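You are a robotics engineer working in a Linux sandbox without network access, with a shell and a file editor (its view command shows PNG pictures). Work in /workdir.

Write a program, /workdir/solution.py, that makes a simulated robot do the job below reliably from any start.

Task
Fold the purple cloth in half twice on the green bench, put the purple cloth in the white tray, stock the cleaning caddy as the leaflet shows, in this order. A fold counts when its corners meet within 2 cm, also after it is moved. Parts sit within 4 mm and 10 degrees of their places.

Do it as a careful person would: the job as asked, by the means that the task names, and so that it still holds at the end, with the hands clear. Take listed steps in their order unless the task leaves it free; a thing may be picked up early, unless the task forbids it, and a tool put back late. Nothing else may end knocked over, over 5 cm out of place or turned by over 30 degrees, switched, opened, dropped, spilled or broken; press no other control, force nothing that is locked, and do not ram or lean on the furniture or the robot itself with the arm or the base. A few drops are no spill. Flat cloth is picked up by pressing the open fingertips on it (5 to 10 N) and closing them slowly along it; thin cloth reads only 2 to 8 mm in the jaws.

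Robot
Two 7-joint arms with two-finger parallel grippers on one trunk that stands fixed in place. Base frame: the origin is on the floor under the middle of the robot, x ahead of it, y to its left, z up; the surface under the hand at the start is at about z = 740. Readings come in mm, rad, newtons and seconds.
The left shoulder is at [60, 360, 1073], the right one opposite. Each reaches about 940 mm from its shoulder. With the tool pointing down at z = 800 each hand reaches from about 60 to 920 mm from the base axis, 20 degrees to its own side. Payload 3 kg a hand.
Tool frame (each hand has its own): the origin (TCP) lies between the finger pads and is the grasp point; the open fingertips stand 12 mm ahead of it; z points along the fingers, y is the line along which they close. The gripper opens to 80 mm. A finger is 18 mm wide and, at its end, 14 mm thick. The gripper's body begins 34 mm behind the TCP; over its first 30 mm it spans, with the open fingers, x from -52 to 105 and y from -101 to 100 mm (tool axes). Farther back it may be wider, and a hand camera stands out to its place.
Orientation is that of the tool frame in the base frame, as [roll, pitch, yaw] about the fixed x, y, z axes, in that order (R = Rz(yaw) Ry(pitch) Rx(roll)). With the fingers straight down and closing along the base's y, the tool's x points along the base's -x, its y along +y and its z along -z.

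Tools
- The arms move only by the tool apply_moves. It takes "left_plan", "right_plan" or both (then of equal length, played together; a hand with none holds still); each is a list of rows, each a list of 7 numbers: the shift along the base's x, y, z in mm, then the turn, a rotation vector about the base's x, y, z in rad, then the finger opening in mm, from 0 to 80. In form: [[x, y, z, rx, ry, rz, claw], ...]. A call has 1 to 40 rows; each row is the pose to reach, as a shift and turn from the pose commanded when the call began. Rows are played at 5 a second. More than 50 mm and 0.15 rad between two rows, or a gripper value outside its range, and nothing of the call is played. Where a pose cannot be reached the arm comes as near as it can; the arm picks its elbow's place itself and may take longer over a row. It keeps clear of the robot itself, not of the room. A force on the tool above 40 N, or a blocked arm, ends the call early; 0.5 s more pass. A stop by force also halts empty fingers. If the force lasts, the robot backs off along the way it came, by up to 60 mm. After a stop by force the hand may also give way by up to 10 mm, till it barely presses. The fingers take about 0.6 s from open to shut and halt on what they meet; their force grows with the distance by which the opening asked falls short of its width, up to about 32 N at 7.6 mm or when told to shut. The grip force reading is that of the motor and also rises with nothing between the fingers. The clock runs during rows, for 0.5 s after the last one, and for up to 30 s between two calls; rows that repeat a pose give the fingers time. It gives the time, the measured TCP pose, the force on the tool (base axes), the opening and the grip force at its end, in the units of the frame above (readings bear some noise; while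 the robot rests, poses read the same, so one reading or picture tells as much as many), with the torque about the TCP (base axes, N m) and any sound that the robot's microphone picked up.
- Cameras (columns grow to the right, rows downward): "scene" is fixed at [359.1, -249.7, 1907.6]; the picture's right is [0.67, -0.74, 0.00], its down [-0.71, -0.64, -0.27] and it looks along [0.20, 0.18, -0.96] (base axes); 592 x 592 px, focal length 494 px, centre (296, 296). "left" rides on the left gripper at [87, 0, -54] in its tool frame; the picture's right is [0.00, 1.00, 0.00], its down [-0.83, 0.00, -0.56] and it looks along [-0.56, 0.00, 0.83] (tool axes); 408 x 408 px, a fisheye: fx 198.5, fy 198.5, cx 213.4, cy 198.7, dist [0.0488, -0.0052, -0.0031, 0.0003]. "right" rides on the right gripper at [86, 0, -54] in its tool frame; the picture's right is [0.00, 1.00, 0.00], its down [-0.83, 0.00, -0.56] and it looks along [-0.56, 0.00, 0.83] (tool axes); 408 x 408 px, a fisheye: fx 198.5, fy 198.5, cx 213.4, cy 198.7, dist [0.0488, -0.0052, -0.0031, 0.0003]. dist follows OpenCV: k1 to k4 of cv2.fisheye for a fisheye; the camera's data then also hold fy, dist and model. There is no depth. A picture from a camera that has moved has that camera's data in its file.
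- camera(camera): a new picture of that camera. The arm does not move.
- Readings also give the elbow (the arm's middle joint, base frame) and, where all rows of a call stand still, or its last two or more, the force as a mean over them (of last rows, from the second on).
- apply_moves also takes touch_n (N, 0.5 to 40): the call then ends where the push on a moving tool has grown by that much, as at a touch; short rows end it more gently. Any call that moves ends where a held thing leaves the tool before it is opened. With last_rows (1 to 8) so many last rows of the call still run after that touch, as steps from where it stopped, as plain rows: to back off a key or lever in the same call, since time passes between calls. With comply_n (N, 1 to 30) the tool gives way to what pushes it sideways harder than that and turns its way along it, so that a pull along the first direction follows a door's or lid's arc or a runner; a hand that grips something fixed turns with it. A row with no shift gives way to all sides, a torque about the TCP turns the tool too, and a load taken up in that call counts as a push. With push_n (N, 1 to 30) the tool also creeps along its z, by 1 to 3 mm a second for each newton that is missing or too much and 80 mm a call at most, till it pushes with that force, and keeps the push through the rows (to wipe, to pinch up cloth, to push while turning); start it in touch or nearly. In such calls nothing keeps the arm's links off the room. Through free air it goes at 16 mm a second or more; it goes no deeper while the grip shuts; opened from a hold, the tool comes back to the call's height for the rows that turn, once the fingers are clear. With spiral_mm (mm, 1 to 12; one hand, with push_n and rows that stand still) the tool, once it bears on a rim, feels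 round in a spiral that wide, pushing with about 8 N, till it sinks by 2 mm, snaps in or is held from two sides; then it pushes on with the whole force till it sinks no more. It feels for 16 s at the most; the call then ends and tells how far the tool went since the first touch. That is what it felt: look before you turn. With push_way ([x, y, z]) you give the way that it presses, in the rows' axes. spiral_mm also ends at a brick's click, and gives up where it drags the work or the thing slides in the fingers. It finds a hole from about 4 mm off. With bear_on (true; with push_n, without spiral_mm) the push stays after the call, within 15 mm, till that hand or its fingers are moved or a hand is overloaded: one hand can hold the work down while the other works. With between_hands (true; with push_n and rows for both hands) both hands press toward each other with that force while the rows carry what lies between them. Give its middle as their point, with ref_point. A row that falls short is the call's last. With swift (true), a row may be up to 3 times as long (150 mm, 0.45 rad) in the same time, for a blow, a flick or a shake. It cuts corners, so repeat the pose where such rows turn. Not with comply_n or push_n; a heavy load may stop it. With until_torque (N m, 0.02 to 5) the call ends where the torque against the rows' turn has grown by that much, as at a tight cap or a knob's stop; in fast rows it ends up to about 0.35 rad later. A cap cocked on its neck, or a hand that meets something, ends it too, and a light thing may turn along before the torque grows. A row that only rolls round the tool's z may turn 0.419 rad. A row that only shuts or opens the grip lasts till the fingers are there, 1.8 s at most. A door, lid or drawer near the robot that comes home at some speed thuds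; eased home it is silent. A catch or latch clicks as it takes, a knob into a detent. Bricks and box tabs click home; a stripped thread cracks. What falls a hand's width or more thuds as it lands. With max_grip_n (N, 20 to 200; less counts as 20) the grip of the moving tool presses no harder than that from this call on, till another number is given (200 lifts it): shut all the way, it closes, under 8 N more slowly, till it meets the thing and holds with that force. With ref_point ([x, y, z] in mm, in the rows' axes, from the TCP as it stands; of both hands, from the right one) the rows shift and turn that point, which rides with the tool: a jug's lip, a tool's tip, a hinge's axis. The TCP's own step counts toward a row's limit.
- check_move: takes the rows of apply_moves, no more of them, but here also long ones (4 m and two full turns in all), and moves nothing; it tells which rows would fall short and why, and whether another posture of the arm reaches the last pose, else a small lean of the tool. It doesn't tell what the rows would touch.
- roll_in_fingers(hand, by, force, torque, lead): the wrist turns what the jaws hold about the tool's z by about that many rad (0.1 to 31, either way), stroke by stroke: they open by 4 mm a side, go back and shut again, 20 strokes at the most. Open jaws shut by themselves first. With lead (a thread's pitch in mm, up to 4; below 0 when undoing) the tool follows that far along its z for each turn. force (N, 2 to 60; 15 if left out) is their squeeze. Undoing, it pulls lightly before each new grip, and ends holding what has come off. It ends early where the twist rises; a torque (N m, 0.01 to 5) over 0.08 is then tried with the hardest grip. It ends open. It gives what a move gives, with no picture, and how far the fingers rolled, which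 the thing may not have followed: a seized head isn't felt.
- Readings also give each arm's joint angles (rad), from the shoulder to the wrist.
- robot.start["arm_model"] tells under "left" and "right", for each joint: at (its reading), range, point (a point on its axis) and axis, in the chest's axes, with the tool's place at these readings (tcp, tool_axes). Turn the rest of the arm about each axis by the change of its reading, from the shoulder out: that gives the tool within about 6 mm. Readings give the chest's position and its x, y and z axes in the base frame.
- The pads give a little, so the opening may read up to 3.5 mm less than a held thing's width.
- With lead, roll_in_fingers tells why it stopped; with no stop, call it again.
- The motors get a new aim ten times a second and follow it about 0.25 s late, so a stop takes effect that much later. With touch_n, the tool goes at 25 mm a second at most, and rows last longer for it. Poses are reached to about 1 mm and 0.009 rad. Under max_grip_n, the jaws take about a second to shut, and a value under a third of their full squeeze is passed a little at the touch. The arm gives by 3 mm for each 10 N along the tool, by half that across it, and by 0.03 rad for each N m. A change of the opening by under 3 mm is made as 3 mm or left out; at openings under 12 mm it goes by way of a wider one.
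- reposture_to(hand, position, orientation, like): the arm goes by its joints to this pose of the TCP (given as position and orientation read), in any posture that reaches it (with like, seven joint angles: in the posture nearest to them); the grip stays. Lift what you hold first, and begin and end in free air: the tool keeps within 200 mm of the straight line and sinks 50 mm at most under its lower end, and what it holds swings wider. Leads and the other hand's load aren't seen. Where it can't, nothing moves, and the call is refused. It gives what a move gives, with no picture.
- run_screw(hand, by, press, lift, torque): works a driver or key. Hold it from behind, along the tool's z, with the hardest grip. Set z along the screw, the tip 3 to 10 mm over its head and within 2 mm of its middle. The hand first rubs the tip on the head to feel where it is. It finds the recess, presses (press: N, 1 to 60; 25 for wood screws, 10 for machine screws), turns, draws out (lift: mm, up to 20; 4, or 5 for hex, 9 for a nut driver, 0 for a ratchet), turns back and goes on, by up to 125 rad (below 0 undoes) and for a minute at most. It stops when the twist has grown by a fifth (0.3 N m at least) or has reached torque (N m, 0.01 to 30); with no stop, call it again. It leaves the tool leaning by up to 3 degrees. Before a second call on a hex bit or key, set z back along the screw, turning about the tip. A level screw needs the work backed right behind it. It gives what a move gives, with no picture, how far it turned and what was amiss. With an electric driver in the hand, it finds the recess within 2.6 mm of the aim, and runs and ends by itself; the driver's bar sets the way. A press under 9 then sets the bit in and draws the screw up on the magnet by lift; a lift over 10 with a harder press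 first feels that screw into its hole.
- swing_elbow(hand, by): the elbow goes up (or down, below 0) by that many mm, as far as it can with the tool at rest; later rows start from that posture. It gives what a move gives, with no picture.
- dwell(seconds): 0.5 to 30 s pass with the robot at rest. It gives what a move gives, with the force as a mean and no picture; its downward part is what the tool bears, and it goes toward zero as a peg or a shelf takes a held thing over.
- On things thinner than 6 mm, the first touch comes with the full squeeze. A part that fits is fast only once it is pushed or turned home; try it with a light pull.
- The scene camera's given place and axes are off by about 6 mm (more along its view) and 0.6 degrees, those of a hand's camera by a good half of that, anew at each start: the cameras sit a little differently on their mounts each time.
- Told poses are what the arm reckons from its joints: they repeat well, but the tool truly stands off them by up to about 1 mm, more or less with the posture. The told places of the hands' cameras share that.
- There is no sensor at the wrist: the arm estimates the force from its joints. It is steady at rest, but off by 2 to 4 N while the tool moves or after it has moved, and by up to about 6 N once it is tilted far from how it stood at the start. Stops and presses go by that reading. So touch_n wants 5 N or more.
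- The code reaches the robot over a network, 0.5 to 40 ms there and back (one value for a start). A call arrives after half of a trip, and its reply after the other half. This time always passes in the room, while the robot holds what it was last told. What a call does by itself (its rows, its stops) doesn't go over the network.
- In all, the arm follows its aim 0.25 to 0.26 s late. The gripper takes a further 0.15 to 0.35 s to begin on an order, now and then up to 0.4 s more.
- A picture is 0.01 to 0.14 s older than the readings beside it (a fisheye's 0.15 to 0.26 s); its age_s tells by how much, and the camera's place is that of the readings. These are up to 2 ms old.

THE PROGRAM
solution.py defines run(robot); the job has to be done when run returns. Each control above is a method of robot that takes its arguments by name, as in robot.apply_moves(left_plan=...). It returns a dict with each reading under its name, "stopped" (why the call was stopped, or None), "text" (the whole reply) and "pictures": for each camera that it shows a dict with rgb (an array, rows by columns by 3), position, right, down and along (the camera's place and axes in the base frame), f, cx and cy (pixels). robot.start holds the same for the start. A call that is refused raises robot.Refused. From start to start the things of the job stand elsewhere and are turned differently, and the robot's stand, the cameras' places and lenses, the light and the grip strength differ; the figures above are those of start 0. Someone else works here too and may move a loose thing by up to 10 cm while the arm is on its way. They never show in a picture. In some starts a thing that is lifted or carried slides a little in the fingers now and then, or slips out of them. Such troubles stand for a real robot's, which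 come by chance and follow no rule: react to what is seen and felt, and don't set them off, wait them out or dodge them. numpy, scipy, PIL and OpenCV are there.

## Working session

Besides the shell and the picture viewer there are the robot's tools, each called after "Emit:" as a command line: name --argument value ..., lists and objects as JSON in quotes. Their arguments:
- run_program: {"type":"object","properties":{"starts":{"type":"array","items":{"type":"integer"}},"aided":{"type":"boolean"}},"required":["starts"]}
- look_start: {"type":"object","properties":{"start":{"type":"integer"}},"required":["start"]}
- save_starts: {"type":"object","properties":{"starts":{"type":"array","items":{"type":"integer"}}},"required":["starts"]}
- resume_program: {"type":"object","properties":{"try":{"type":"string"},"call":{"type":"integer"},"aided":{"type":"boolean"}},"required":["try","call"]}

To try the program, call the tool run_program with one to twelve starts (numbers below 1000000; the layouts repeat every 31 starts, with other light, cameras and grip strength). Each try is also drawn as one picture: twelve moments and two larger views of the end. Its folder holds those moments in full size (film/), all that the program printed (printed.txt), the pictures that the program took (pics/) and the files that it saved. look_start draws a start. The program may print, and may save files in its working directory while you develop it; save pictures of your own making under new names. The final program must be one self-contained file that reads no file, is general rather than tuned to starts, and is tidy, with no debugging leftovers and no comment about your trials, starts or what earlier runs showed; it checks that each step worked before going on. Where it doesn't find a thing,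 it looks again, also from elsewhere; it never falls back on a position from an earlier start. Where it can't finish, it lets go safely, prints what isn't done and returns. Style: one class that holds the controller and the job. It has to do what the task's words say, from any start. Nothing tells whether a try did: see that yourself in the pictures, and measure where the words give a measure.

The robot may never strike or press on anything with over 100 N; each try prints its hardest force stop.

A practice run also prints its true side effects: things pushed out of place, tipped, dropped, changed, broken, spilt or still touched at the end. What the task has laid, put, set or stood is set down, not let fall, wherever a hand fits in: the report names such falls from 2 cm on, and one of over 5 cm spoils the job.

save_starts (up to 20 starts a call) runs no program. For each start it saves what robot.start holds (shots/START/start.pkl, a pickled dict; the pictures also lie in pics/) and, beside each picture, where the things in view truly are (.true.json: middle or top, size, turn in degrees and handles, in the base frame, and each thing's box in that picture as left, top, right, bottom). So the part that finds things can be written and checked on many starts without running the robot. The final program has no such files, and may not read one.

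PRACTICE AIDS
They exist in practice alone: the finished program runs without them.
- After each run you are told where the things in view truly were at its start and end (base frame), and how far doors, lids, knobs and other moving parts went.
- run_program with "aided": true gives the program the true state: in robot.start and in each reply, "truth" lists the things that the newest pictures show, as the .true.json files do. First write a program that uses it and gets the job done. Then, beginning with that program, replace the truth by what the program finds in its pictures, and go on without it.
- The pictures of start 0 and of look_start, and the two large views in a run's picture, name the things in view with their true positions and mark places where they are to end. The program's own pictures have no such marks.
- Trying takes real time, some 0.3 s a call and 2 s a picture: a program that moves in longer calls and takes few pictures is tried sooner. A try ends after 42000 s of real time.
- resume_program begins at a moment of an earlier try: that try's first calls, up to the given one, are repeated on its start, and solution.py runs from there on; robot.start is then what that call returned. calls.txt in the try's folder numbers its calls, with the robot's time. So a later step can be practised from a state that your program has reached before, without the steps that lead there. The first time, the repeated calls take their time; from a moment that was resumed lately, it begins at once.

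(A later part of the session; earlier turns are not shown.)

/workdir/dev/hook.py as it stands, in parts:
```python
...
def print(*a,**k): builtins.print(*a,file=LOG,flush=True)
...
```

Emit:
run_program --starts '[2011,2012,2013,2014,2015,2016,2017,2018,2019,2020,2021,2022]'

```text
start 2011: the program ran to its end; ended at 567 s after 355 calls; force stops 0; side effects: none; picture: runs/083_start2011/film.png
truly, at the start (base frame, mm): purple cloth middle [690.0, -97.0, 741.0], its own corners [[481.0, 45.0, 741.0], [546.0, -304.0, 741.0], [896.0, -234.0, 741.0], [832.0, 106.0, 741.0]], 100% lying open; green bench top [797.0, 283.0, 740.0], turned -90.0 degrees; tray top [622.0, -454.0, 744.0], turned -76.0 degrees; teal mister middle [822.0, 344.0, 794.0], turned -24.0 degrees; red dust blower middle [841.0, 250.0, 799.0], turned 45.0 degrees; yellow lens brush middle [751.0, 352.0, 792.0], turned -61.0 degrees; blue swab tube middle [647.0, 134.0, 781.0], turned -74.0 degrees; orange squeegee middle [702.0, 236.0, 771.0], turned -55.0 degrees; white mister cap middle [669.0, 349.0, 753.0], turned 142.0 degrees; brass thumb nut middle [547.0, 658.0, 753.0], turned -90.0 degrees; brass thumb nut middle [547.0, 578.0, 753.0], turned -90.0 degrees; brass thumb nut middle [599.0, 618.0, 753.0], turned -90.0 degrees; brass thumb nut middle [599.0, 538.0, 753.0], turned -90.0 degrees; white tray middle [622.0, -454.0, 755.0], turned -76.0 degrees; red frame middle [637.0, 833.0, 756.0], turned 180.0 degrees; clamp rest middle [652.0, 598.0, 746.0], turned -90.0 degrees
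truly, at the end (base frame, mm): purple cloth middle [624.0, -456.0, 747.0], its own corners [[521.0, -399.0, 750.0], [522.0, -394.0, 745.0], [519.0, -398.0, 746.0], [518.0, -396.0, 748.0]], 26% lying open; green bench top [797.0, 283.0, 740.0], turned -90.0 degrees; tray top [622.0, -454.0, 744.0], turned -76.0 degrees; teal mister middle [547.0, 374.0, 802.0], turned -24.0 degrees; red dust blower middle [546.0, 322.0, 807.0], turned 45.0 degrees; yellow lens brush middle [547.0, 276.0, 800.0], turned -61.0 degrees; blue swab tube middle [547.0, 235.0, 789.0], turned -74.0 degrees; orange squeegee middle [548.0, 193.0, 779.0], turned 90.0 degrees; white mister cap middle [547.0, 374.0, 849.0], turned 142.0 degrees; cleaning caddy middle [547.0, 287.0, 757.0], turned -90.0 degrees; leaflet middle [1007.0, 233.0, 873.0], turned -95.0 degrees; white tray middle [622.0, -454.0, 755.0], turned -76.0 degrees
The folded cloth lies in the tray and the caddy is stocked.

start 2012: the program ran to its end; ended at 532 s after 342 calls; force stops 0; side effects: none; picture: runs/083_start2012/film.png
truly, at the start (base frame, mm): purple cloth middle [680.0, -125.0, 741.0], its own corners [[468.0, 13.0, 741.0], [540.0, -335.0, 741.0], [889.0, -258.0, 741.0], [819.0, 80.0, 741.0]], 100% lying open; green bench top [797.0, 233.0, 740.0], turned -90.0 degrees; tray top [603.0, -483.0, 744.0], turned -92.0 degrees; teal mister middle [687.0, 419.0, 794.0], turned -3.0 degrees; red dust blower middle [722.0, 297.0, 799.0], turned -31.0 degrees; yellow lens brush middle [667.0, 151.0, 792.0], turned -63.0 degrees; blue swab tube middle [814.0, 133.0, 781.0], turned 176.0 degrees; orange squeegee middle [721.0, 115.0, 771.0], turned -41.0 degrees; white mister cap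 middle [853.0, 376.0, 753.0], turned 117.0 degrees; brass thumb nut middle [547.0, 608.0, 753.0], turned -90.0 degrees; brass thumb nut middle [547.0, 528.0, 753.0], turned -90.0 degrees; brass thumb nut middle [599.0, 568.0, 753.0], turned -90.0 degrees; brass thumb nut middle [599.0, 488.0, 753.0], turned -90.0 degrees; white tray middle [603.0, -483.0, 755.0], turned -92.0 degrees; red frame middle [637.0, 783.0, 756.0], turned 180.0 degrees; clamp rest middle [652.0, 548.0, 746.0], turned -90.0 degrees
truly, at the end (base frame, mm): purple cloth middle [599.0, -483.0, 747.0], its own corners [[518.0, -395.0, 749.0], [513.0, -401.0, 745.0], [513.0, -399.0, 747.0], [515.0, -393.0, 747.0]], 25% lying open; green bench top [797.0, 233.0, 740.0], turned -90.0 degrees; tray top [603.0, -483.0, 744.0], turned -92.0 degrees; teal mister middle [547.0, 323.0, 802.0], turned -4.0 degrees; red dust blower middle [547.0, 271.0, 807.0], turned -32.0 degrees; yellow lens brush middle [547.0, 226.0, 800.0], turned -61.0 degrees; blue swab tube middle [547.0, 185.0, 789.0], turned -162.0 degrees; orange squeegee middle [547.0, 144.0, 779.0], turned 90.0 degrees; white mister cap middle [547.0, 323.0, 849.0], turned 130.0 degrees; cleaning caddy middle [547.0, 237.0, 757.0], turned -90.0 degrees; leaflet middle [1012.0, 68.0, 873.0], turned -85.0 degrees; white tray middle [603.0, -483.0, 755.0], turned -92.0 degrees
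The folded cloth lies in the tray and the caddy is stocked.

start 2013: the program ran to its end; ended at 523 s after 343 calls; force stops 0; side effects: none; picture: runs/083_start2013/film.png
truly, at the start (base frame, mm): purple cloth middle [676.0, -104.0, 741.0], its own corners [[485.0, 61.0, 741.0], [509.0, -293.0, 741.0], [865.0, -264.0, 741.0], [841.0, 81.0, 741.0]], 100% lying open; green bench top [797.0, 233.0, 740.0], turned -90.0 degrees; tray top [727.0, -497.0, 744.0], turned -96.0 degrees; teal mister middle [780.0, 172.0, 794.0], turned -4.0 degrees; red dust blower middle [698.0, 312.0, 799.0], turned -141.0 degrees; yellow lens brush middle [730.0, 240.0, 792.0], turned -128.0 degrees; blue swab tube middle [693.0, 193.0, 781.0], turned 106.0 degrees; orange squeegee middle [646.0, 119.0, 771.0], turned -80.0 degrees; white mister cap middle [691.0, 400.0, 753.0], turned 94.0 degrees; cleaning caddy middle [547.0, 238.0, 757.0], turned -90.0 degrees; brass thumb nut middle [599.0, 488.0, 753.0], turned -90.0 degrees; white tray middle [727.0, -497.0, 755.0], turned -96.0 degrees; brass thumb nut middle [547.0, 528.0, 753.0], turned -90.0 degrees; clear press plate middle [707.0, 548.0, 770.0], turned -90.0 degrees; clamp rest middle [652.0, 548.0, 746.0], turned -90.0 degrees; brass thumb nut middle [599.0, 568.0, 753.0], turned -90.0 degrees
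truly, at the end (base frame, mm): purple cloth middle [720.0, -498.0, 748.0], its own corners [[643.0, -406.0, 749.0], [642.0, -408.0, 745.0], [638.0, -414.0, 747.0], [642.0, -407.0, 747.0]], 26% lying open; green bench top [797.0, 233.0, 740.0], turned -90.0 degrees; tray top [727.0, -497.0, 744.0], turned -96.0 degrees; teal mister middle [548.0, 324.0, 802.0], turned -4.0 degrees; red dust blower middle [547.0, 271.0, 807.0], turned -139.0 degrees; yellow lens brush middle [547.0, 225.0, 800.0], turned -122.0 degrees; blue swab tube middle [547.0, 185.0, 789.0], turned 106.0 degrees; orange squeegee middle [547.0, 144.0, 779.0], turned -89.0 degrees; white mister cap middle [548.0, 324.0, 849.0], turned 94.0 degrees; cleaning caddy middle [547.0, 238.0, 757.0], turned -90.0 degrees; leaflet middle [982.0, 263.0, 873.0], turned -85.0 degrees; white tray middle [727.0, -497.0, 755.0], turned -96.0 degrees
The folded cloth lies in the tray and the caddy is stocked.

start 2014: the program ran to its end; ended at 536 s after 345 calls; force stops 0; side effects: none; picture: runs/083_start2014/film.png
truly, at the start (base frame, mm): purple cloth middle [691.0, -47.0, 741.0], its own corners [[478.0, 89.0, 741.0], [553.0, -258.0, 741.0], [901.0, -178.0, 741.0], [828.0, 160.0, 741.0]], 100% lying open; green bench top [797.0, 333.0, 740.0], turned -90.0 degrees; tray top [597.0, -398.0, 744.0], turned -94.0 degrees; teal mister middle [844.0, 350.0, 794.0], turned -128.0 degrees; red dust blower middle [742.0, 232.0, 799.0], turned 178.0 degrees; yellow lens brush middle [773.0, 388.0, 792.0], turned -111.0 degrees; blue swab tube middle [700.0, 448.0, 781.0], turned 133.0 degrees; orange squeegee middle [711.0, 344.0, 771.0], turned -60.0 degrees; white mister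 cap middle [812.0, 258.0, 753.0], turned -138.0 degrees; brass thumb nut middle [547.0, 708.0, 753.0], turned -90.0 degrees; brass thumb nut middle [547.0, 628.0, 753.0], turned -90.0 degrees; brass thumb nut middle [599.0, 668.0, 753.0], turned -90.0 degrees; white tray middle [597.0, -398.0, 755.0], turned -94.0 degrees; brass thumb nut middle [599.0, 588.0, 753.0], turned -90.0 degrees; clamp rest middle [652.0, 648.0, 746.0], turned -90.0 degrees
truly, at the end (base frame, mm): purple cloth middle [595.0, -401.0, 748.0], its own corners [[513.0, -312.0, 749.0], [513.0, -314.0, 745.0], [508.0, -322.0, 747.0], [511.0, -314.0, 747.0]], 26% lying open; green bench top [797.0, 333.0, 740.0], turned -90.0 degrees; tray top [597.0, -398.0, 744.0], turned -94.0 degrees; teal mister middle [547.0, 427.0, 802.0], turned -128.0 degrees; red dust blower middle [547.0, 374.0, 807.0], turned 178.0 degrees; yellow lens brush middle [547.0, 328.0, 800.0], turned -112.0 degrees; blue swab tube middle [546.0, 289.0, 789.0], turned 132.0 degrees; orange squeegee middle [546.0, 247.0, 779.0], turned 89.0 degrees; white mister cap middle [547.0, 427.0, 849.0], turned -137.0 degrees; cleaning caddy middle [547.0, 341.0, 757.0], turned -90.0 degrees; leaflet middle [1014.0, 343.0, 873.0], turned -86.0 degrees; white tray middle [597.0, -398.0, 755.0], turned -94.0 degrees
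The folded cloth lies in the tray and the caddy is stocked.

start 2015: the program ran to its end; ended at 722 s after 471 calls; force stops 0; side effects: none; picture: runs/083_start2015/film.png
truly, at the start (base frame, mm): purple cloth middle [683.0, -84.0, 741.0], its own corners [[472.0, 55.0, 741.0], [542.0, -293.0, 741.0], [891.0, -219.0, 741.0], [823.0, 120.0, 741.0]], 100% lying open; green bench top [797.0, 283.0, 740.0], turned -90.0 degrees; tray top [625.0, -454.0, 744.0], turned -109.0 degrees; teal mister middle [757.0, 320.0, 794.0], turned -142.0 degrees; red dust blower middle [660.0, 394.0, 799.0], turned 12.0 degrees; yellow lens brush middle [721.0, 376.0, 792.0], turned -72.0 degrees; blue swab tube middle [675.0, 146.0, 781.0], turned 41.0 degrees; orange squeegee middle [726.0, 232.0, 771.0], turned -53.0 degrees; white mister cap middle [857.0, 288.0, 753.0], turned 81.0 degrees; brass thumb nut middle [547.0, 658.0, 753.0], turned -90.0 degrees; brass thumb nut middle [547.0, 578.0, 753.0], turned -90.0 degrees; brass thumb nut middle [599.0, 618.0, 753.0], turned -90.0 degrees; brass thumb nut middle [599.0, 538.0, 753.0], turned -90.0 degrees; red frame middle [637.0, 833.0, 756.0], turned 180.0 degrees; clamp rest middle [652.0, 598.0, 746.0], turned -90.0 degrees; white tray middle [625.0, -454.0, 755.0], turned -109.0 degrees
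truly, at the end (base frame, mm): purple cloth middle [619.0, -452.0, 748.0], its own corners [[562.0, -347.0, 750.0], [566.0, -345.0, 745.0], [556.0, -351.0, 747.0], [562.0, -345.0, 747.0]], 26% lying open; green bench top [797.0, 283.0, 740.0], turned -90.0 degrees; tray top [625.0, -454.0, 744.0], turned -109.0 degrees; teal mister middle [548.0, 374.0, 802.0], turned 102.0 degrees; red dust blower middle [547.0, 321.0, 807.0], turned 14.0 degrees; yellow lens brush middle [547.0, 276.0, 800.0], turned -67.0 degrees; blue swab tube middle [546.0, 236.0, 789.0], turned 40.0 degrees; orange squeegee middle [547.0, 193.0, 779.0], turned 90.0 degrees; white mister cap middle [548.0, 374.0, 849.0], turned 78.0 degrees; cleaning caddy middle [547.0, 288.0, 757.0], turned -90.0 degrees; leaflet middle [994.0, 174.0, 873.0], turned -90.0 degrees; white tray middle [625.0, -454.0, 755.0], turned -109.0 degrees
Looking again, as a move ended early: stopped in row 11 (left hand): the held thing left the tool; the commanded pose is now the measured one.
The folded cloth lies in the tray and the caddy is stocked.

start 2016: the program ran to its end; ended at 590 s after 369 calls; force stops 0; side effects: none; picture: runs/083_start2016/film.png
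truly, at the start (base frame, mm): purple cloth middle [678.0, -14.0, 741.0], its own corners [[467.0, 126.0, 741.0], [536.0, -223.0, 741.0], [886.0, -149.0, 741.0], [818.0, 190.0, 741.0]], 100% lying open; green bench top [797.0, 383.0, 740.0], turned -90.0 degrees; tray top [763.0, -391.0, 744.0], turned -97.0 degrees; teal mister middle [804.0, 503.0, 794.0], turned -7.0 degrees; red dust blower middle [670.0, 521.0, 799.0], turned -136.0 degrees; yellow lens brush middle [725.0, 379.0, 792.0], turned -126.0 degrees; blue swab tube middle [754.0, 447.0, 781.0], turned 32.0 degrees; orange squeegee middle [731.0, 327.0, 771.0], turned -104.0 degrees; white mister cap middle [639.0, 278.0, 753.0], turned -65.0 degrees; brass thumb nut middle [547.0, 678.0, 753.0], turned -90.0 degrees; brass thumb nut middle [547.0, 758.0, 753.0], turned -90.0 degrees; brass thumb nut middle [599.0, 718.0, 753.0], turned -90.0 degrees; brass thumb nut middle [599.0, 638.0, 753.0], turned -90.0 degrees; white tray middle [763.0, -391.0, 755.0], turned -97.0 degrees; clamp rest middle [652.0, 698.0, 746.0], turned -90.0 degrees
truly, at the end (base frame, mm): purple cloth middle [758.0, -391.0, 747.0], its own corners [[684.0, -300.0, 750.0], [684.0, -299.0, 745.0], [678.0, -302.0, 746.0], [681.0, -298.0, 747.0]], 26% lying open; green bench top [797.0, 383.0, 740.0], turned -90.0 degrees; tray top [763.0, -391.0, 744.0], turned -97.0 degrees; teal mister middle [547.0, 474.0, 802.0], turned -12.0 degrees; red dust blower middle [547.0, 421.0, 807.0], turned -136.0 degrees; yellow lens brush middle [547.0, 377.0, 800.0], turned -149.0 degrees; blue swab tube middle [547.0, 336.0, 789.0], turned 32.0 degrees; orange squeegee middle [547.0, 295.0, 779.0], turned -90.0 degrees; white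 mister cap middle [547.0, 474.0, 849.0], turned -63.0 degrees; cleaning caddy middle [547.0, 388.0, 757.0], turned -90.0 degrees; leaflet middle [1013.0, 229.0, 873.0], turned -91.0 degrees; white tray middle [763.0, -391.0, 755.0], turned -97.0 degrees
Looking again, as a move ended early: stopped in row 4 (left hand): the held thing left the tool; the commanded pose is now the measured one.
The folded cloth lies in the tray and the caddy is stocked.

start 2017: the program ran to its end; ended at 569 s after 370 calls; force stops 0; side effects: none; picture: runs/083_start2017/film.png
truly, at the start (base frame, mm): purple cloth middle [682.0, -87.0, 741.0], its own corners [[470.0, 51.0, 741.0], [541.0, -297.0, 741.0], [890.0, -221.0, 741.0], [821.0, 118.0, 741.0]], 100% lying open; green bench top [797.0, 283.0, 740.0], turned -90.0 degrees; tray top [660.0, -500.0, 744.0], turned -87.0 degrees; teal mister middle [761.0, 252.0, 794.0], turned -40.0 degrees; red dust blower middle [834.0, 154.0, 799.0], turned 138.0 degrees; yellow lens brush middle [678.0, 347.0, 792.0], turned -127.0 degrees; blue swab tube middle [734.0, 146.0, 781.0], turned 132.0 degrees; orange squeegee middle [645.0, 241.0, 771.0], turned -56.0 degrees; white mister cap middle [857.0, 247.0, 753.0], turned 111.0 degrees; brass thumb nut middle [547.0, 658.0, 753.0], turned -90.0 degrees; brass thumb nut middle [547.0, 578.0, 753.0], turned -90.0 degrees; brass thumb nut middle [599.0, 618.0, 753.0], turned -90.0 degrees; brass thumb nut middle [599.0, 538.0, 753.0], turned -90.0 degrees; clamp rest middle [652.0, 598.0, 746.0], turned -90.0 degrees; red frame middle [637.0, 833.0, 756.0], turned 180.0 degrees; clear press plate middle [707.0, 598.0, 770.0], turned -90.0 degrees
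truly, at the end (base frame, mm): purple cloth middle [654.0, -491.0, 748.0], its own corners [[566.0, -411.0, 750.0], [569.0, -408.0, 745.0], [563.0, -412.0, 747.0], [565.0, -409.0, 747.0]], 26% lying open; green bench top [797.0, 283.0, 740.0], turned -90.0 degrees; tray top [660.0, -500.0, 744.0], turned -87.0 degrees; teal mister middle [548.0, 373.0, 802.0], turned -52.0 degrees; red dust blower middle [547.0, 321.0, 807.0], turned 124.0 degrees; yellow lens brush middle [547.0, 275.0, 800.0], turned -127.0 degrees; blue swab tube middle [548.0, 234.0, 789.0], turned 132.0 degrees; orange squeegee middle [548.0, 193.0, 779.0], turned -90.0 degrees; white mister cap middle [548.0, 373.0, 849.0], turned 111.0 degrees; cleaning caddy middle [547.0, 287.0, 757.0], turned -90.0 degrees; leaflet middle [999.0, 311.0, 873.0], turned -92.0 degrees; white tray middle [660.0, -500.0, 755.0], turned -87.0 degrees
Looking again, as a move ended early: stopped in row 2 (left hand): the held thing left the tool; the commanded pose is now the measured one.
The folded cloth lies in the tray and the caddy is stocked.

start 2018: the program ran to its end; ended at 526 s after 341 calls; force stops 0; side effects: none; picture: runs/083_start2018/film.png
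truly, at the start (base frame, mm): purple cloth middle [707.0, -37.0, 741.0], its own corners [[501.0, 110.0, 741.0], [558.0, -240.0, 741.0], [910.0, -180.0, 741.0], [855.0, 162.0, 741.0]], 100% lying open; green bench top [797.0, 333.0, 740.0], turned -90.0 degrees; tray top [715.0, -407.0, 744.0], turned -95.0 degrees; teal mister middle [766.0, 326.0, 794.0], turned 3.0 degrees; red dust blower middle [738.0, 485.0, 799.0], turned 119.0 degrees; yellow lens brush middle [784.0, 264.0, 792.0], turned -76.0 degrees; blue swab tube middle [721.0, 352.0, 781.0], turned 5.0 degrees; orange squeegee middle [656.0, 240.0, 771.0], turned -82.0 degrees; white mister cap middle [806.0, 519.0, 753.0], turned 105.0 degrees; cleaning caddy middle [547.0, 338.0, 757.0], turned -90.0 degrees; brass thumb nut middle [599.0, 588.0, 753.0], turned -90.0 degrees; leaflet middle [1003.0, 294.0, 873.0], turned -89.0 degrees
truly, at the end (base frame, mm): purple cloth middle [709.0, -410.0, 747.0], its own corners [[632.0, -318.0, 751.0], [630.0, -321.0, 745.0], [628.0, -324.0, 746.0], [629.0, -318.0, 747.0]], 26% lying open; green bench top [797.0, 333.0, 740.0], turned -90.0 degrees; tray top [715.0, -407.0, 744.0], turned -95.0 degrees; teal mister middle [548.0, 424.0, 802.0], turned 3.0 degrees; red dust blower middle [548.0, 371.0, 807.0], turned 119.0 degrees; yellow lens brush middle [547.0, 325.0, 800.0], turned -76.0 degrees; blue swab tube middle [548.0, 285.0, 789.0], turned 6.0 degrees; orange squeegee middle [547.0, 243.0, 779.0], turned -91.0 degrees; white mister cap middle [548.0, 424.0, 849.0], turned 106.0 degrees; cleaning caddy middle [547.0, 338.0, 757.0], turned -90.0 degrees; leaflet middle [1003.0, 294.0, 873.0], turned -89.0 degrees; white tray middle [715.0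, -407.0, 755.0], turned -95.0 degrees
The folded cloth lies in the tray and the caddy is stocked.

start 2019: the program ran to its end; ended at 586 s after 368 calls; force stops 0; side effects: none; picture: runs/083_start2019/film.png
truly, at the start (base frame, mm): purple cloth middle [685.0, -86.0, 741.0], its own corners [[471.0, 49.0, 741.0], [548.0, -298.0, 741.0], [896.0, -216.0, 741.0], [821.0, 121.0, 741.0]], 100% lying open; green bench top [797.0, 283.0, 740.0], turned -90.0 degrees; tray top [680.0, -451.0, 744.0], turned -90.0 degrees; teal mister middle [725.0, 293.0, 794.0], turned -137.0 degrees; red dust blower middle [814.0, 266.0, 799.0], turned -179.0 degrees; yellow lens brush middle [746.0, 212.0, 792.0], turned -114.0 degrees; blue swab tube middle [631.0, 402.0, 781.0], turned 84.0 degrees; orange squeegee middle [660.0, 194.0, 771.0], turned -49.0 degrees; white mister cap middle [877.0, 298.0, 753.0], turned 148.0 degrees; cleaning caddy middle [547.0, 288.0, 757.0], turned -90.0 degrees; white tray middle [680.0, -451.0, 755.0], turned -90.0 degrees
truly, at the end (base frame, mm): purple cloth middle [679.0, -454.0, 749.0], its own corners [[591.0, -370.0, 749.0], [593.0, -374.0, 745.0], [589.0, -379.0, 746.0], [589.0, -372.0, 748.0]], 25% lying open; green bench top [797.0, 283.0, 740.0], turned -90.0 degrees; tray top [680.0, -451.0, 744.0], turned -90.0 degrees; teal mister middle [547.0, 374.0, 802.0], turned -137.0 degrees; red dust blower middle [548.0, 321.0, 807.0], turned 180.0 degrees; yellow lens brush middle [548.0, 276.0, 800.0], turned -114.0 degrees; blue swab tube middle [548.0, 235.0, 789.0], turned 93.0 degrees; orange squeegee middle [548.0, 193.0, 779.0], turned 91.0 degrees; white mister cap middle [547.0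, 374.0, 849.0], turned 149.0 degrees; cleaning caddy middle [547.0, 288.0, 757.0], turned -90.0 degrees; leaflet middle [1020.0, 299.0, 873.0], turned -92.0 degrees; white tray middle [680.0, -451.0, 755.0], turned -90.0 degrees
The folded cloth lies in the tray and the caddy is stocked.

start 2020: the program ran to its end; ended at 635 s after 401 calls; force stops 0; side effects: none; picture: runs/083_start2020/film.png
truly, at the start (base frame, mm): purple cloth middle [679.0, -25.0, 741.0], its own corners [[464.0, 107.0, 741.0], [544.0, -238.0, 741.0], [891.0, -153.0, 741.0], [812.0, 184.0, 741.0]], 100% lying open; green bench top [797.0, 333.0, 740.0], turned -90.0 degrees; tray top [649.0, -409.0, 744.0], turned -73.0 degrees; teal mister middle [812.0, 376.0, 794.0], turned 116.0 degrees; red dust blower middle [747.0, 444.0, 799.0], turned -160.0 degrees; yellow lens brush middle [652.0, 364.0, 792.0], turned -79.0 degrees; blue swab tube middle [767.0, 308.0, 781.0], turned -1.0 degrees; orange squeegee middle [626.0, 262.0, 771.0], turned -59.0 degrees; white mister cap middle [680.0, 203.0, 753.0], turned 125.0 degrees; brass thumb nut middle [547.0, 708.0, 753.0], turned -90.0 degrees; brass thumb nut middle [547.0, 628.0, 753.0], turned -90.0 degrees; brass thumb nut middle [599.0, 668.0, 753.0], turned -90.0 degrees; brass thumb nut middle [599.0, 588.0, 753.0], turned -90.0 degrees; clamp rest middle [652.0, 648.0, 746.0], turned -90.0 degrees
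truly, at the end (base frame, mm): purple cloth middle [645.0, -411.0, 747.0], its own corners [[540.0, -358.0, 751.0], [537.0, -364.0, 745.0], [535.0, -363.0, 747.0], [537.0, -358.0, 747.0]], 26% lying open; green bench top [797.0, 333.0, 740.0], turned -90.0 degrees; tray top [649.0, -409.0, 744.0], turned -73.0 degrees; teal mister middle [546.0, 421.0, 802.0], turned 120.0 degrees; red dust blower middle [548.0, 369.0, 807.0], turned -161.0 degrees; yellow lens brush middle [547.0, 323.0, 800.0], turned -86.0 degrees; blue swab tube middle [547.0, 282.0, 789.0], turned -1.0 degrees; orange squeegee middle [548.0, 241.0, 779.0], turned 90.0 degrees; white mister cap middle [546.0, 421.0, 849.0], turned 124.0 degrees; cleaning caddy middle [547.0, 335.0, 757.0], turned -90.0 degrees; leaflet middle [1017.0, 210.0, 873.0], turned -93.0 degrees; white tray middle [649.0, -409.0, 755.0], turned -73.0 degrees
Looking again, as a move ended early: stopped in row 12 (left hand): the held thing left the tool; the commanded pose is now the measured one.
The folded cloth lies in the tray and the caddy is stocked.

start 2021: the program ran to its end; ended at 610 s after 391 calls; force stops 0; side effects: none; picture: runs/083_start2021/film.png
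truly, at the start (base frame, mm): purple cloth middle [683.0, -42.0, 741.0], its own corners [[471.0, 96.0, 741.0], [543.0, -252.0, 741.0], [892.0, -175.0, 741.0], [822.0, 163.0, 741.0]], 100% lying open; green bench top [797.0, 333.0, 740.0], turned -90.0 degrees; tray top [632.0, -418.0, 744.0], turned -98.0 degrees; teal mister middle [759.0, 406.0, 794.0], turned -27.0 degrees; red dust blower middle [770.0, 322.0, 799.0], turned -155.0 degrees; yellow lens brush middle [653.0, 414.0, 792.0], turned -124.0 degrees; blue swab tube middle [691.0, 282.0, 781.0], turned -85.0 degrees; orange squeegee middle [672.0, 233.0, 771.0], turned -64.0 degrees; white mister cap middle [741.0, 236.0, 753.0], turned -97.0 degrees; brass thumb nut middle [547.0, 708.0, 753.0], turned -90.0 degrees; brass thumb nut middle [547.0, 628.0, 753.0], turned -90.0 degrees; brass thumb nut middle [599.0, 668.0, 753.0], turned -90.0 degrees; brass thumb nut middle [599.0, 588.0, 753.0], turned -90.0 degrees; clamp rest middle [652.0, 648.0, 746.0], turned -90.0 degrees; red frame middle [637.0, 883.0, 756.0], turned 180.0 degrees
truly, at the end (base frame, mm): purple cloth middle [628.0, -420.0, 747.0], its own corners [[553.0, -326.0, 749.0], [551.0, -327.0, 745.0], [547.0, -334.0, 747.0], [550.0, -328.0, 747.0]], 26% lying open; green bench top [797.0, 333.0, 740.0], turned -90.0 degrees; tray top [632.0, -418.0, 744.0], turned -98.0 degrees; teal mister middle [548.0, 420.0, 802.0], turned -27.0 degrees; red dust blower middle [547.0, 368.0, 807.0], turned -165.0 degrees; yellow lens brush middle [547.0, 323.0, 800.0], turned -162.0 degrees; blue swab tube middle [547.0, 282.0, 789.0], turned -85.0 degrees; orange squeegee middle [547.0, 241.0, 779.0], turned 89.0 degrees; white mister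 cap middle [548.0, 420.0, 849.0], turned -98.0 degrees; cleaning caddy middle [547.0, 335.0, 757.0], turned -90.0 degrees; leaflet middle [995.0, 351.0, 873.0], turned -92.0 degrees; white tray middle [632.0, -418.0, 755.0], turned -98.0 degrees
Looking again, as the blower doesn't go in.
The folded cloth lies in the tray and the caddy is stocked.

start 2022: the program ran to its end; ended at 527 s after 343 calls; force stops 0; side effects: none; picture: runs/083_start2022/film.png
truly, at the start (base frame, mm): purple cloth middle [667.0, -61.0, 741.0], its own corners [[466.0, 92.0, 741.0], [512.0, -260.0, 741.0], [865.0, -209.0, 741.0], [821.0, 133.0, 741.0]], 100% lying open; green bench top [797.0, 283.0, 740.0], turned -90.0 degrees; tray top [675.0, -438.0, 744.0], turned -96.0 degrees; teal mister middle [701.0, 305.0, 794.0], turned -179.0 degrees; red dust blower middle [672.0, 425.0, 799.0], turned 37.0 degrees; yellow lens brush middle [655.0, 209.0, 792.0], turned -116.0 degrees; blue swab tube middle [801.0, 246.0, 781.0], turned 121.0 degrees; orange squeegee middle [743.0, 153.0, 771.0], turned -45.0 degrees; white mister cap middle [833.0, 430.0, 753.0], turned -104.0 degrees; cleaning caddy middle [547.0, 288.0, 757.0], turned -90.0 degrees; white tray middle [675.0, -438.0, 755.0], turned -96.0 degrees; brass thumb nut middle [599.0, 538.0, 753.0], turned -90.0 degrees; brass thumb nut middle [547.0, 578.0, 753.0], turned -90.0 degrees; brass thumb nut middle [599.0, 618.0, 753.0], turned -90.0 degrees; clamp rest middle [652.0, 598.0, 746.0], turned -90.0 degrees; clear press plate middle [707.0, 598.0, 770.0], turned -90.0 degrees
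truly, at the end (base frame, mm): purple cloth middle [672.0, -439.0, 747.0], its own corners [[595.0, -348.0, 752.0], [594.0, -350.0, 745.0], [591.0, -354.0, 746.0], [591.0, -351.0, 748.0]], 26% lying open; green bench top [797.0, 283.0, 740.0], turned -90.0 degrees; tray top [675.0, -438.0, 744.0], turned -96.0 degrees; teal mister middle [547.0, 373.0, 802.0], turned -180.0 degrees; red dust blower middle [547.0, 320.0, 807.0], turned 37.0 degrees; yellow lens brush middle [547.0, 275.0, 800.0], turned -116.0 degrees; blue swab tube middle [547.0, 235.0, 789.0], turned 122.0 degrees; orange squeegee middle [547.0, 193.0, 779.0], turned 90.0 degrees; white mister cap middle [547.0, 373.0, 849.0], turned -105.0 degrees; cleaning caddy middle [547.0, 287.0, 757.0], turned -90.0 degrees; leaflet middle [993.0, 212.0, 873.0], turned -93.0 degrees; white tray middle [675.0, -438.0, 755.0], turned -96.0 degrees
The folded cloth lies in the tray and the caddy is stocked.
```

```bash
cd /workdir && cp solution.py dev/good_083.py && cmp solution.py runs/083_start2021/solution.py && echo same && grep -nE "open\(|pickle|truth|import " solution.py && python - <<'E'
import numpy as np
# corners; cloth middle; tray; mister, blower, brush, tube, squeegee, cap, caddy (x, y); squeegee turn
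T={2011:([[521,-399,750],[522,-394,745],[519,-398,746],[518,-396,748]],(624,-456),(622,-454),[(547,374),(546,322),(547,276),(547,235),(548,193),(547,374),(547,287)],90),
2012:([[518,-395,749],[513,-401,745],[513,-399,747],[515,-393,747]],(599,-483),(603,-483),[(547,323),(547,271),(547,226),(547,185),(547,144),(547,323),(547,237)],90),
2013:([[643,-406,749],[642,-408,745],[638,-414,747],[642,-407,747]],(720,-498),(727,-497),[(548,324),(547,271),(547,225),(547,185),(547,144),(548,324),(547,238)],-89),
2014:([[513,-312,749],[513,-314,745],[508,-322,747],[511,-314,747]],(595,-401),(597,-398),[(547,427),(547,374),(547,328),(546,289),(546,247),(547,427),(547,341)],89),
2015:([[562,-347,750],[566,-345,745],[556,-351,747],[562,-345,747]],(619,-452),(625,-454),[(548,374),(547,321),(547,276),(546,236),(547,193),(548,374),(547,288)],90),
2016:([[684,-300,750],[684,-299,745],[678,-302,746],[681,-298,747]],(758,-391),(763,-391),[(547,474),(547,421),(547,377),(547,336),(547,295),(547,474),(547,388)],-90),
2017:([[566,-411,750],[569,-408,745],[563,-412,747],[565,-409,747]],(654,-491),(660,-500),[(548,373),(547,321),(547,275),(548,234),(548,193),(548,373),(547,287)],-90),
2018:([[632,-318,751],[630,-321,745],[628,-324,746],[629,-318,747]],(709,-410),(715,-407),[(548,424),(548,371),(547,325),(548,285),(547,243),(548,424),(547,338)],-91),
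2019:([[591,-370,749],[593,-374,745],[589,-379,746],[589,-372,748]],(679,-454),(680,-451),[(547,374),(548,321),(548,276),(548,235),(548,193),(547,374),(547,288)],91),
2020:([[540,-358,751],[537,-364,745],[535,-363,747],[537,-358,747]],(645,-411),(649,-409),[(546,421),(548,369),(547,323),(547,282),(548,241),(546,421),(547,335)],90),
2021:([[553,-326,749],[551,-327,745],[547,-334,747],[550,-328,747]],(628,-420),(632,-418),[(548,420),(547,368),(547,323),(547,282),(547,241),(548,420),(547,335)],89),
2022:([[595,-348,752],[594,-350,745],[591,-354,746],[591,-351,748]],(672,-439),(675,-438),[(547,373),(547,320),(547,275),(547,235),(547,193),(547,373),(547,287)],90)}
S=np.array([[0,y] for y in (86.3,33.2,-12.5,-52.3,-94.4,86.3)])
for s,(c,m,t,p,a) in T.items():
    c=np.array(c);p=np.array(p)
    print(s,'corner gap %.1f'%np.linalg.norm(c[:,None]-c,axis=2).max(),'off tray middle %.1f'%np.linalg.norm(np.subtract(m,t)),'worst part %.1f'%np.linalg.norm(p[:6]-p[6]-S,axis=1).max(),'squeegee turn',abs(abs(a)-90))
E
```

```text
same
10:from itertools import product
12:import cv2
13:import numpy as np
14:from scipy.ndimage import map_coordinates
15:from scipy.spatial import cKDTree
16:from scipy.spatial.transform import Rotation
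2011 corner gap 7.1 off tray middle 2.8 worst part 2.1 squeegee turn 0
2012 corner gap 8.8 off tray middle 4.0 worst part 1.5 squeegee turn 0
2013 corner gap 9.6 off tray middle 7.1 worst part 1.0 squeegee turn 1
2014 corner gap 11.4 off tray middle 3.6 worst part 1.1 squeegee turn 1
2015 corner gap 11.8 off tray middle 6.3 worst part 1.0 squeegee turn 0
2016 corner gap 7.5 off tray middle 5.0 worst part 1.5 squeegee turn 0
2017 corner gap 7.5 off tray middle 10.8 worst part 1.2 squeegee turn 0
2018 corner gap 8.8 off tray middle 6.7 worst part 1.2 squeegee turn 1
2019 corner gap 9.7 off tray middle 3.2 worst part 1.2 squeegee turn 1
2020 corner gap 9.0 off tray middle 4.5 worst part 1.3 squeegee turn 0
2021 corner gap 10.2 off tray middle 4.5 worst part 1.6 squeegee turn 1
2022 corner gap 9.4 off tray middle 3.2 worst part 0.5 squeegee turn 0
```

View /workdir/runs/083_start2021/film.png

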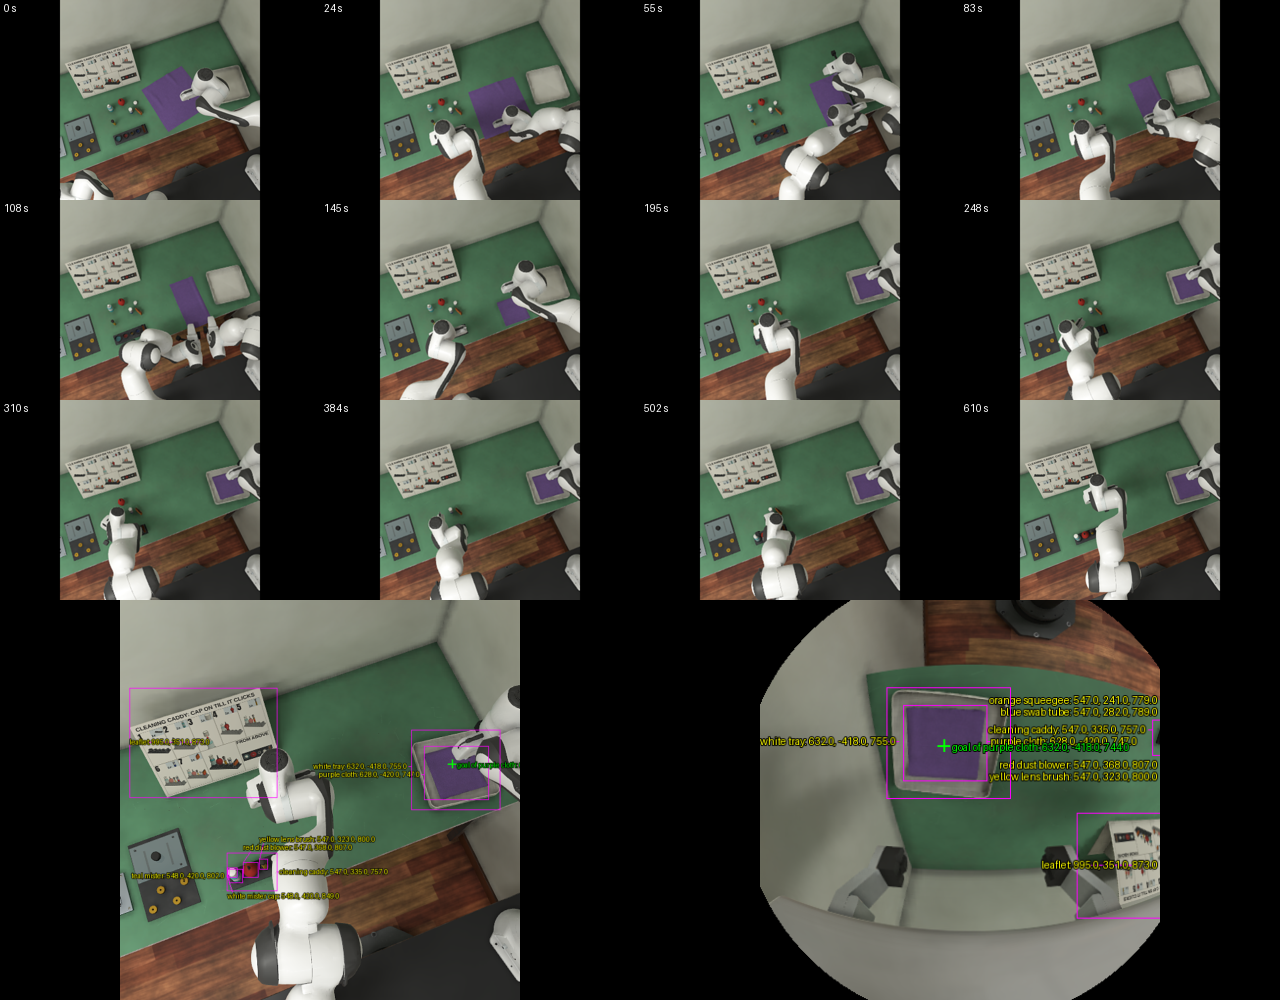

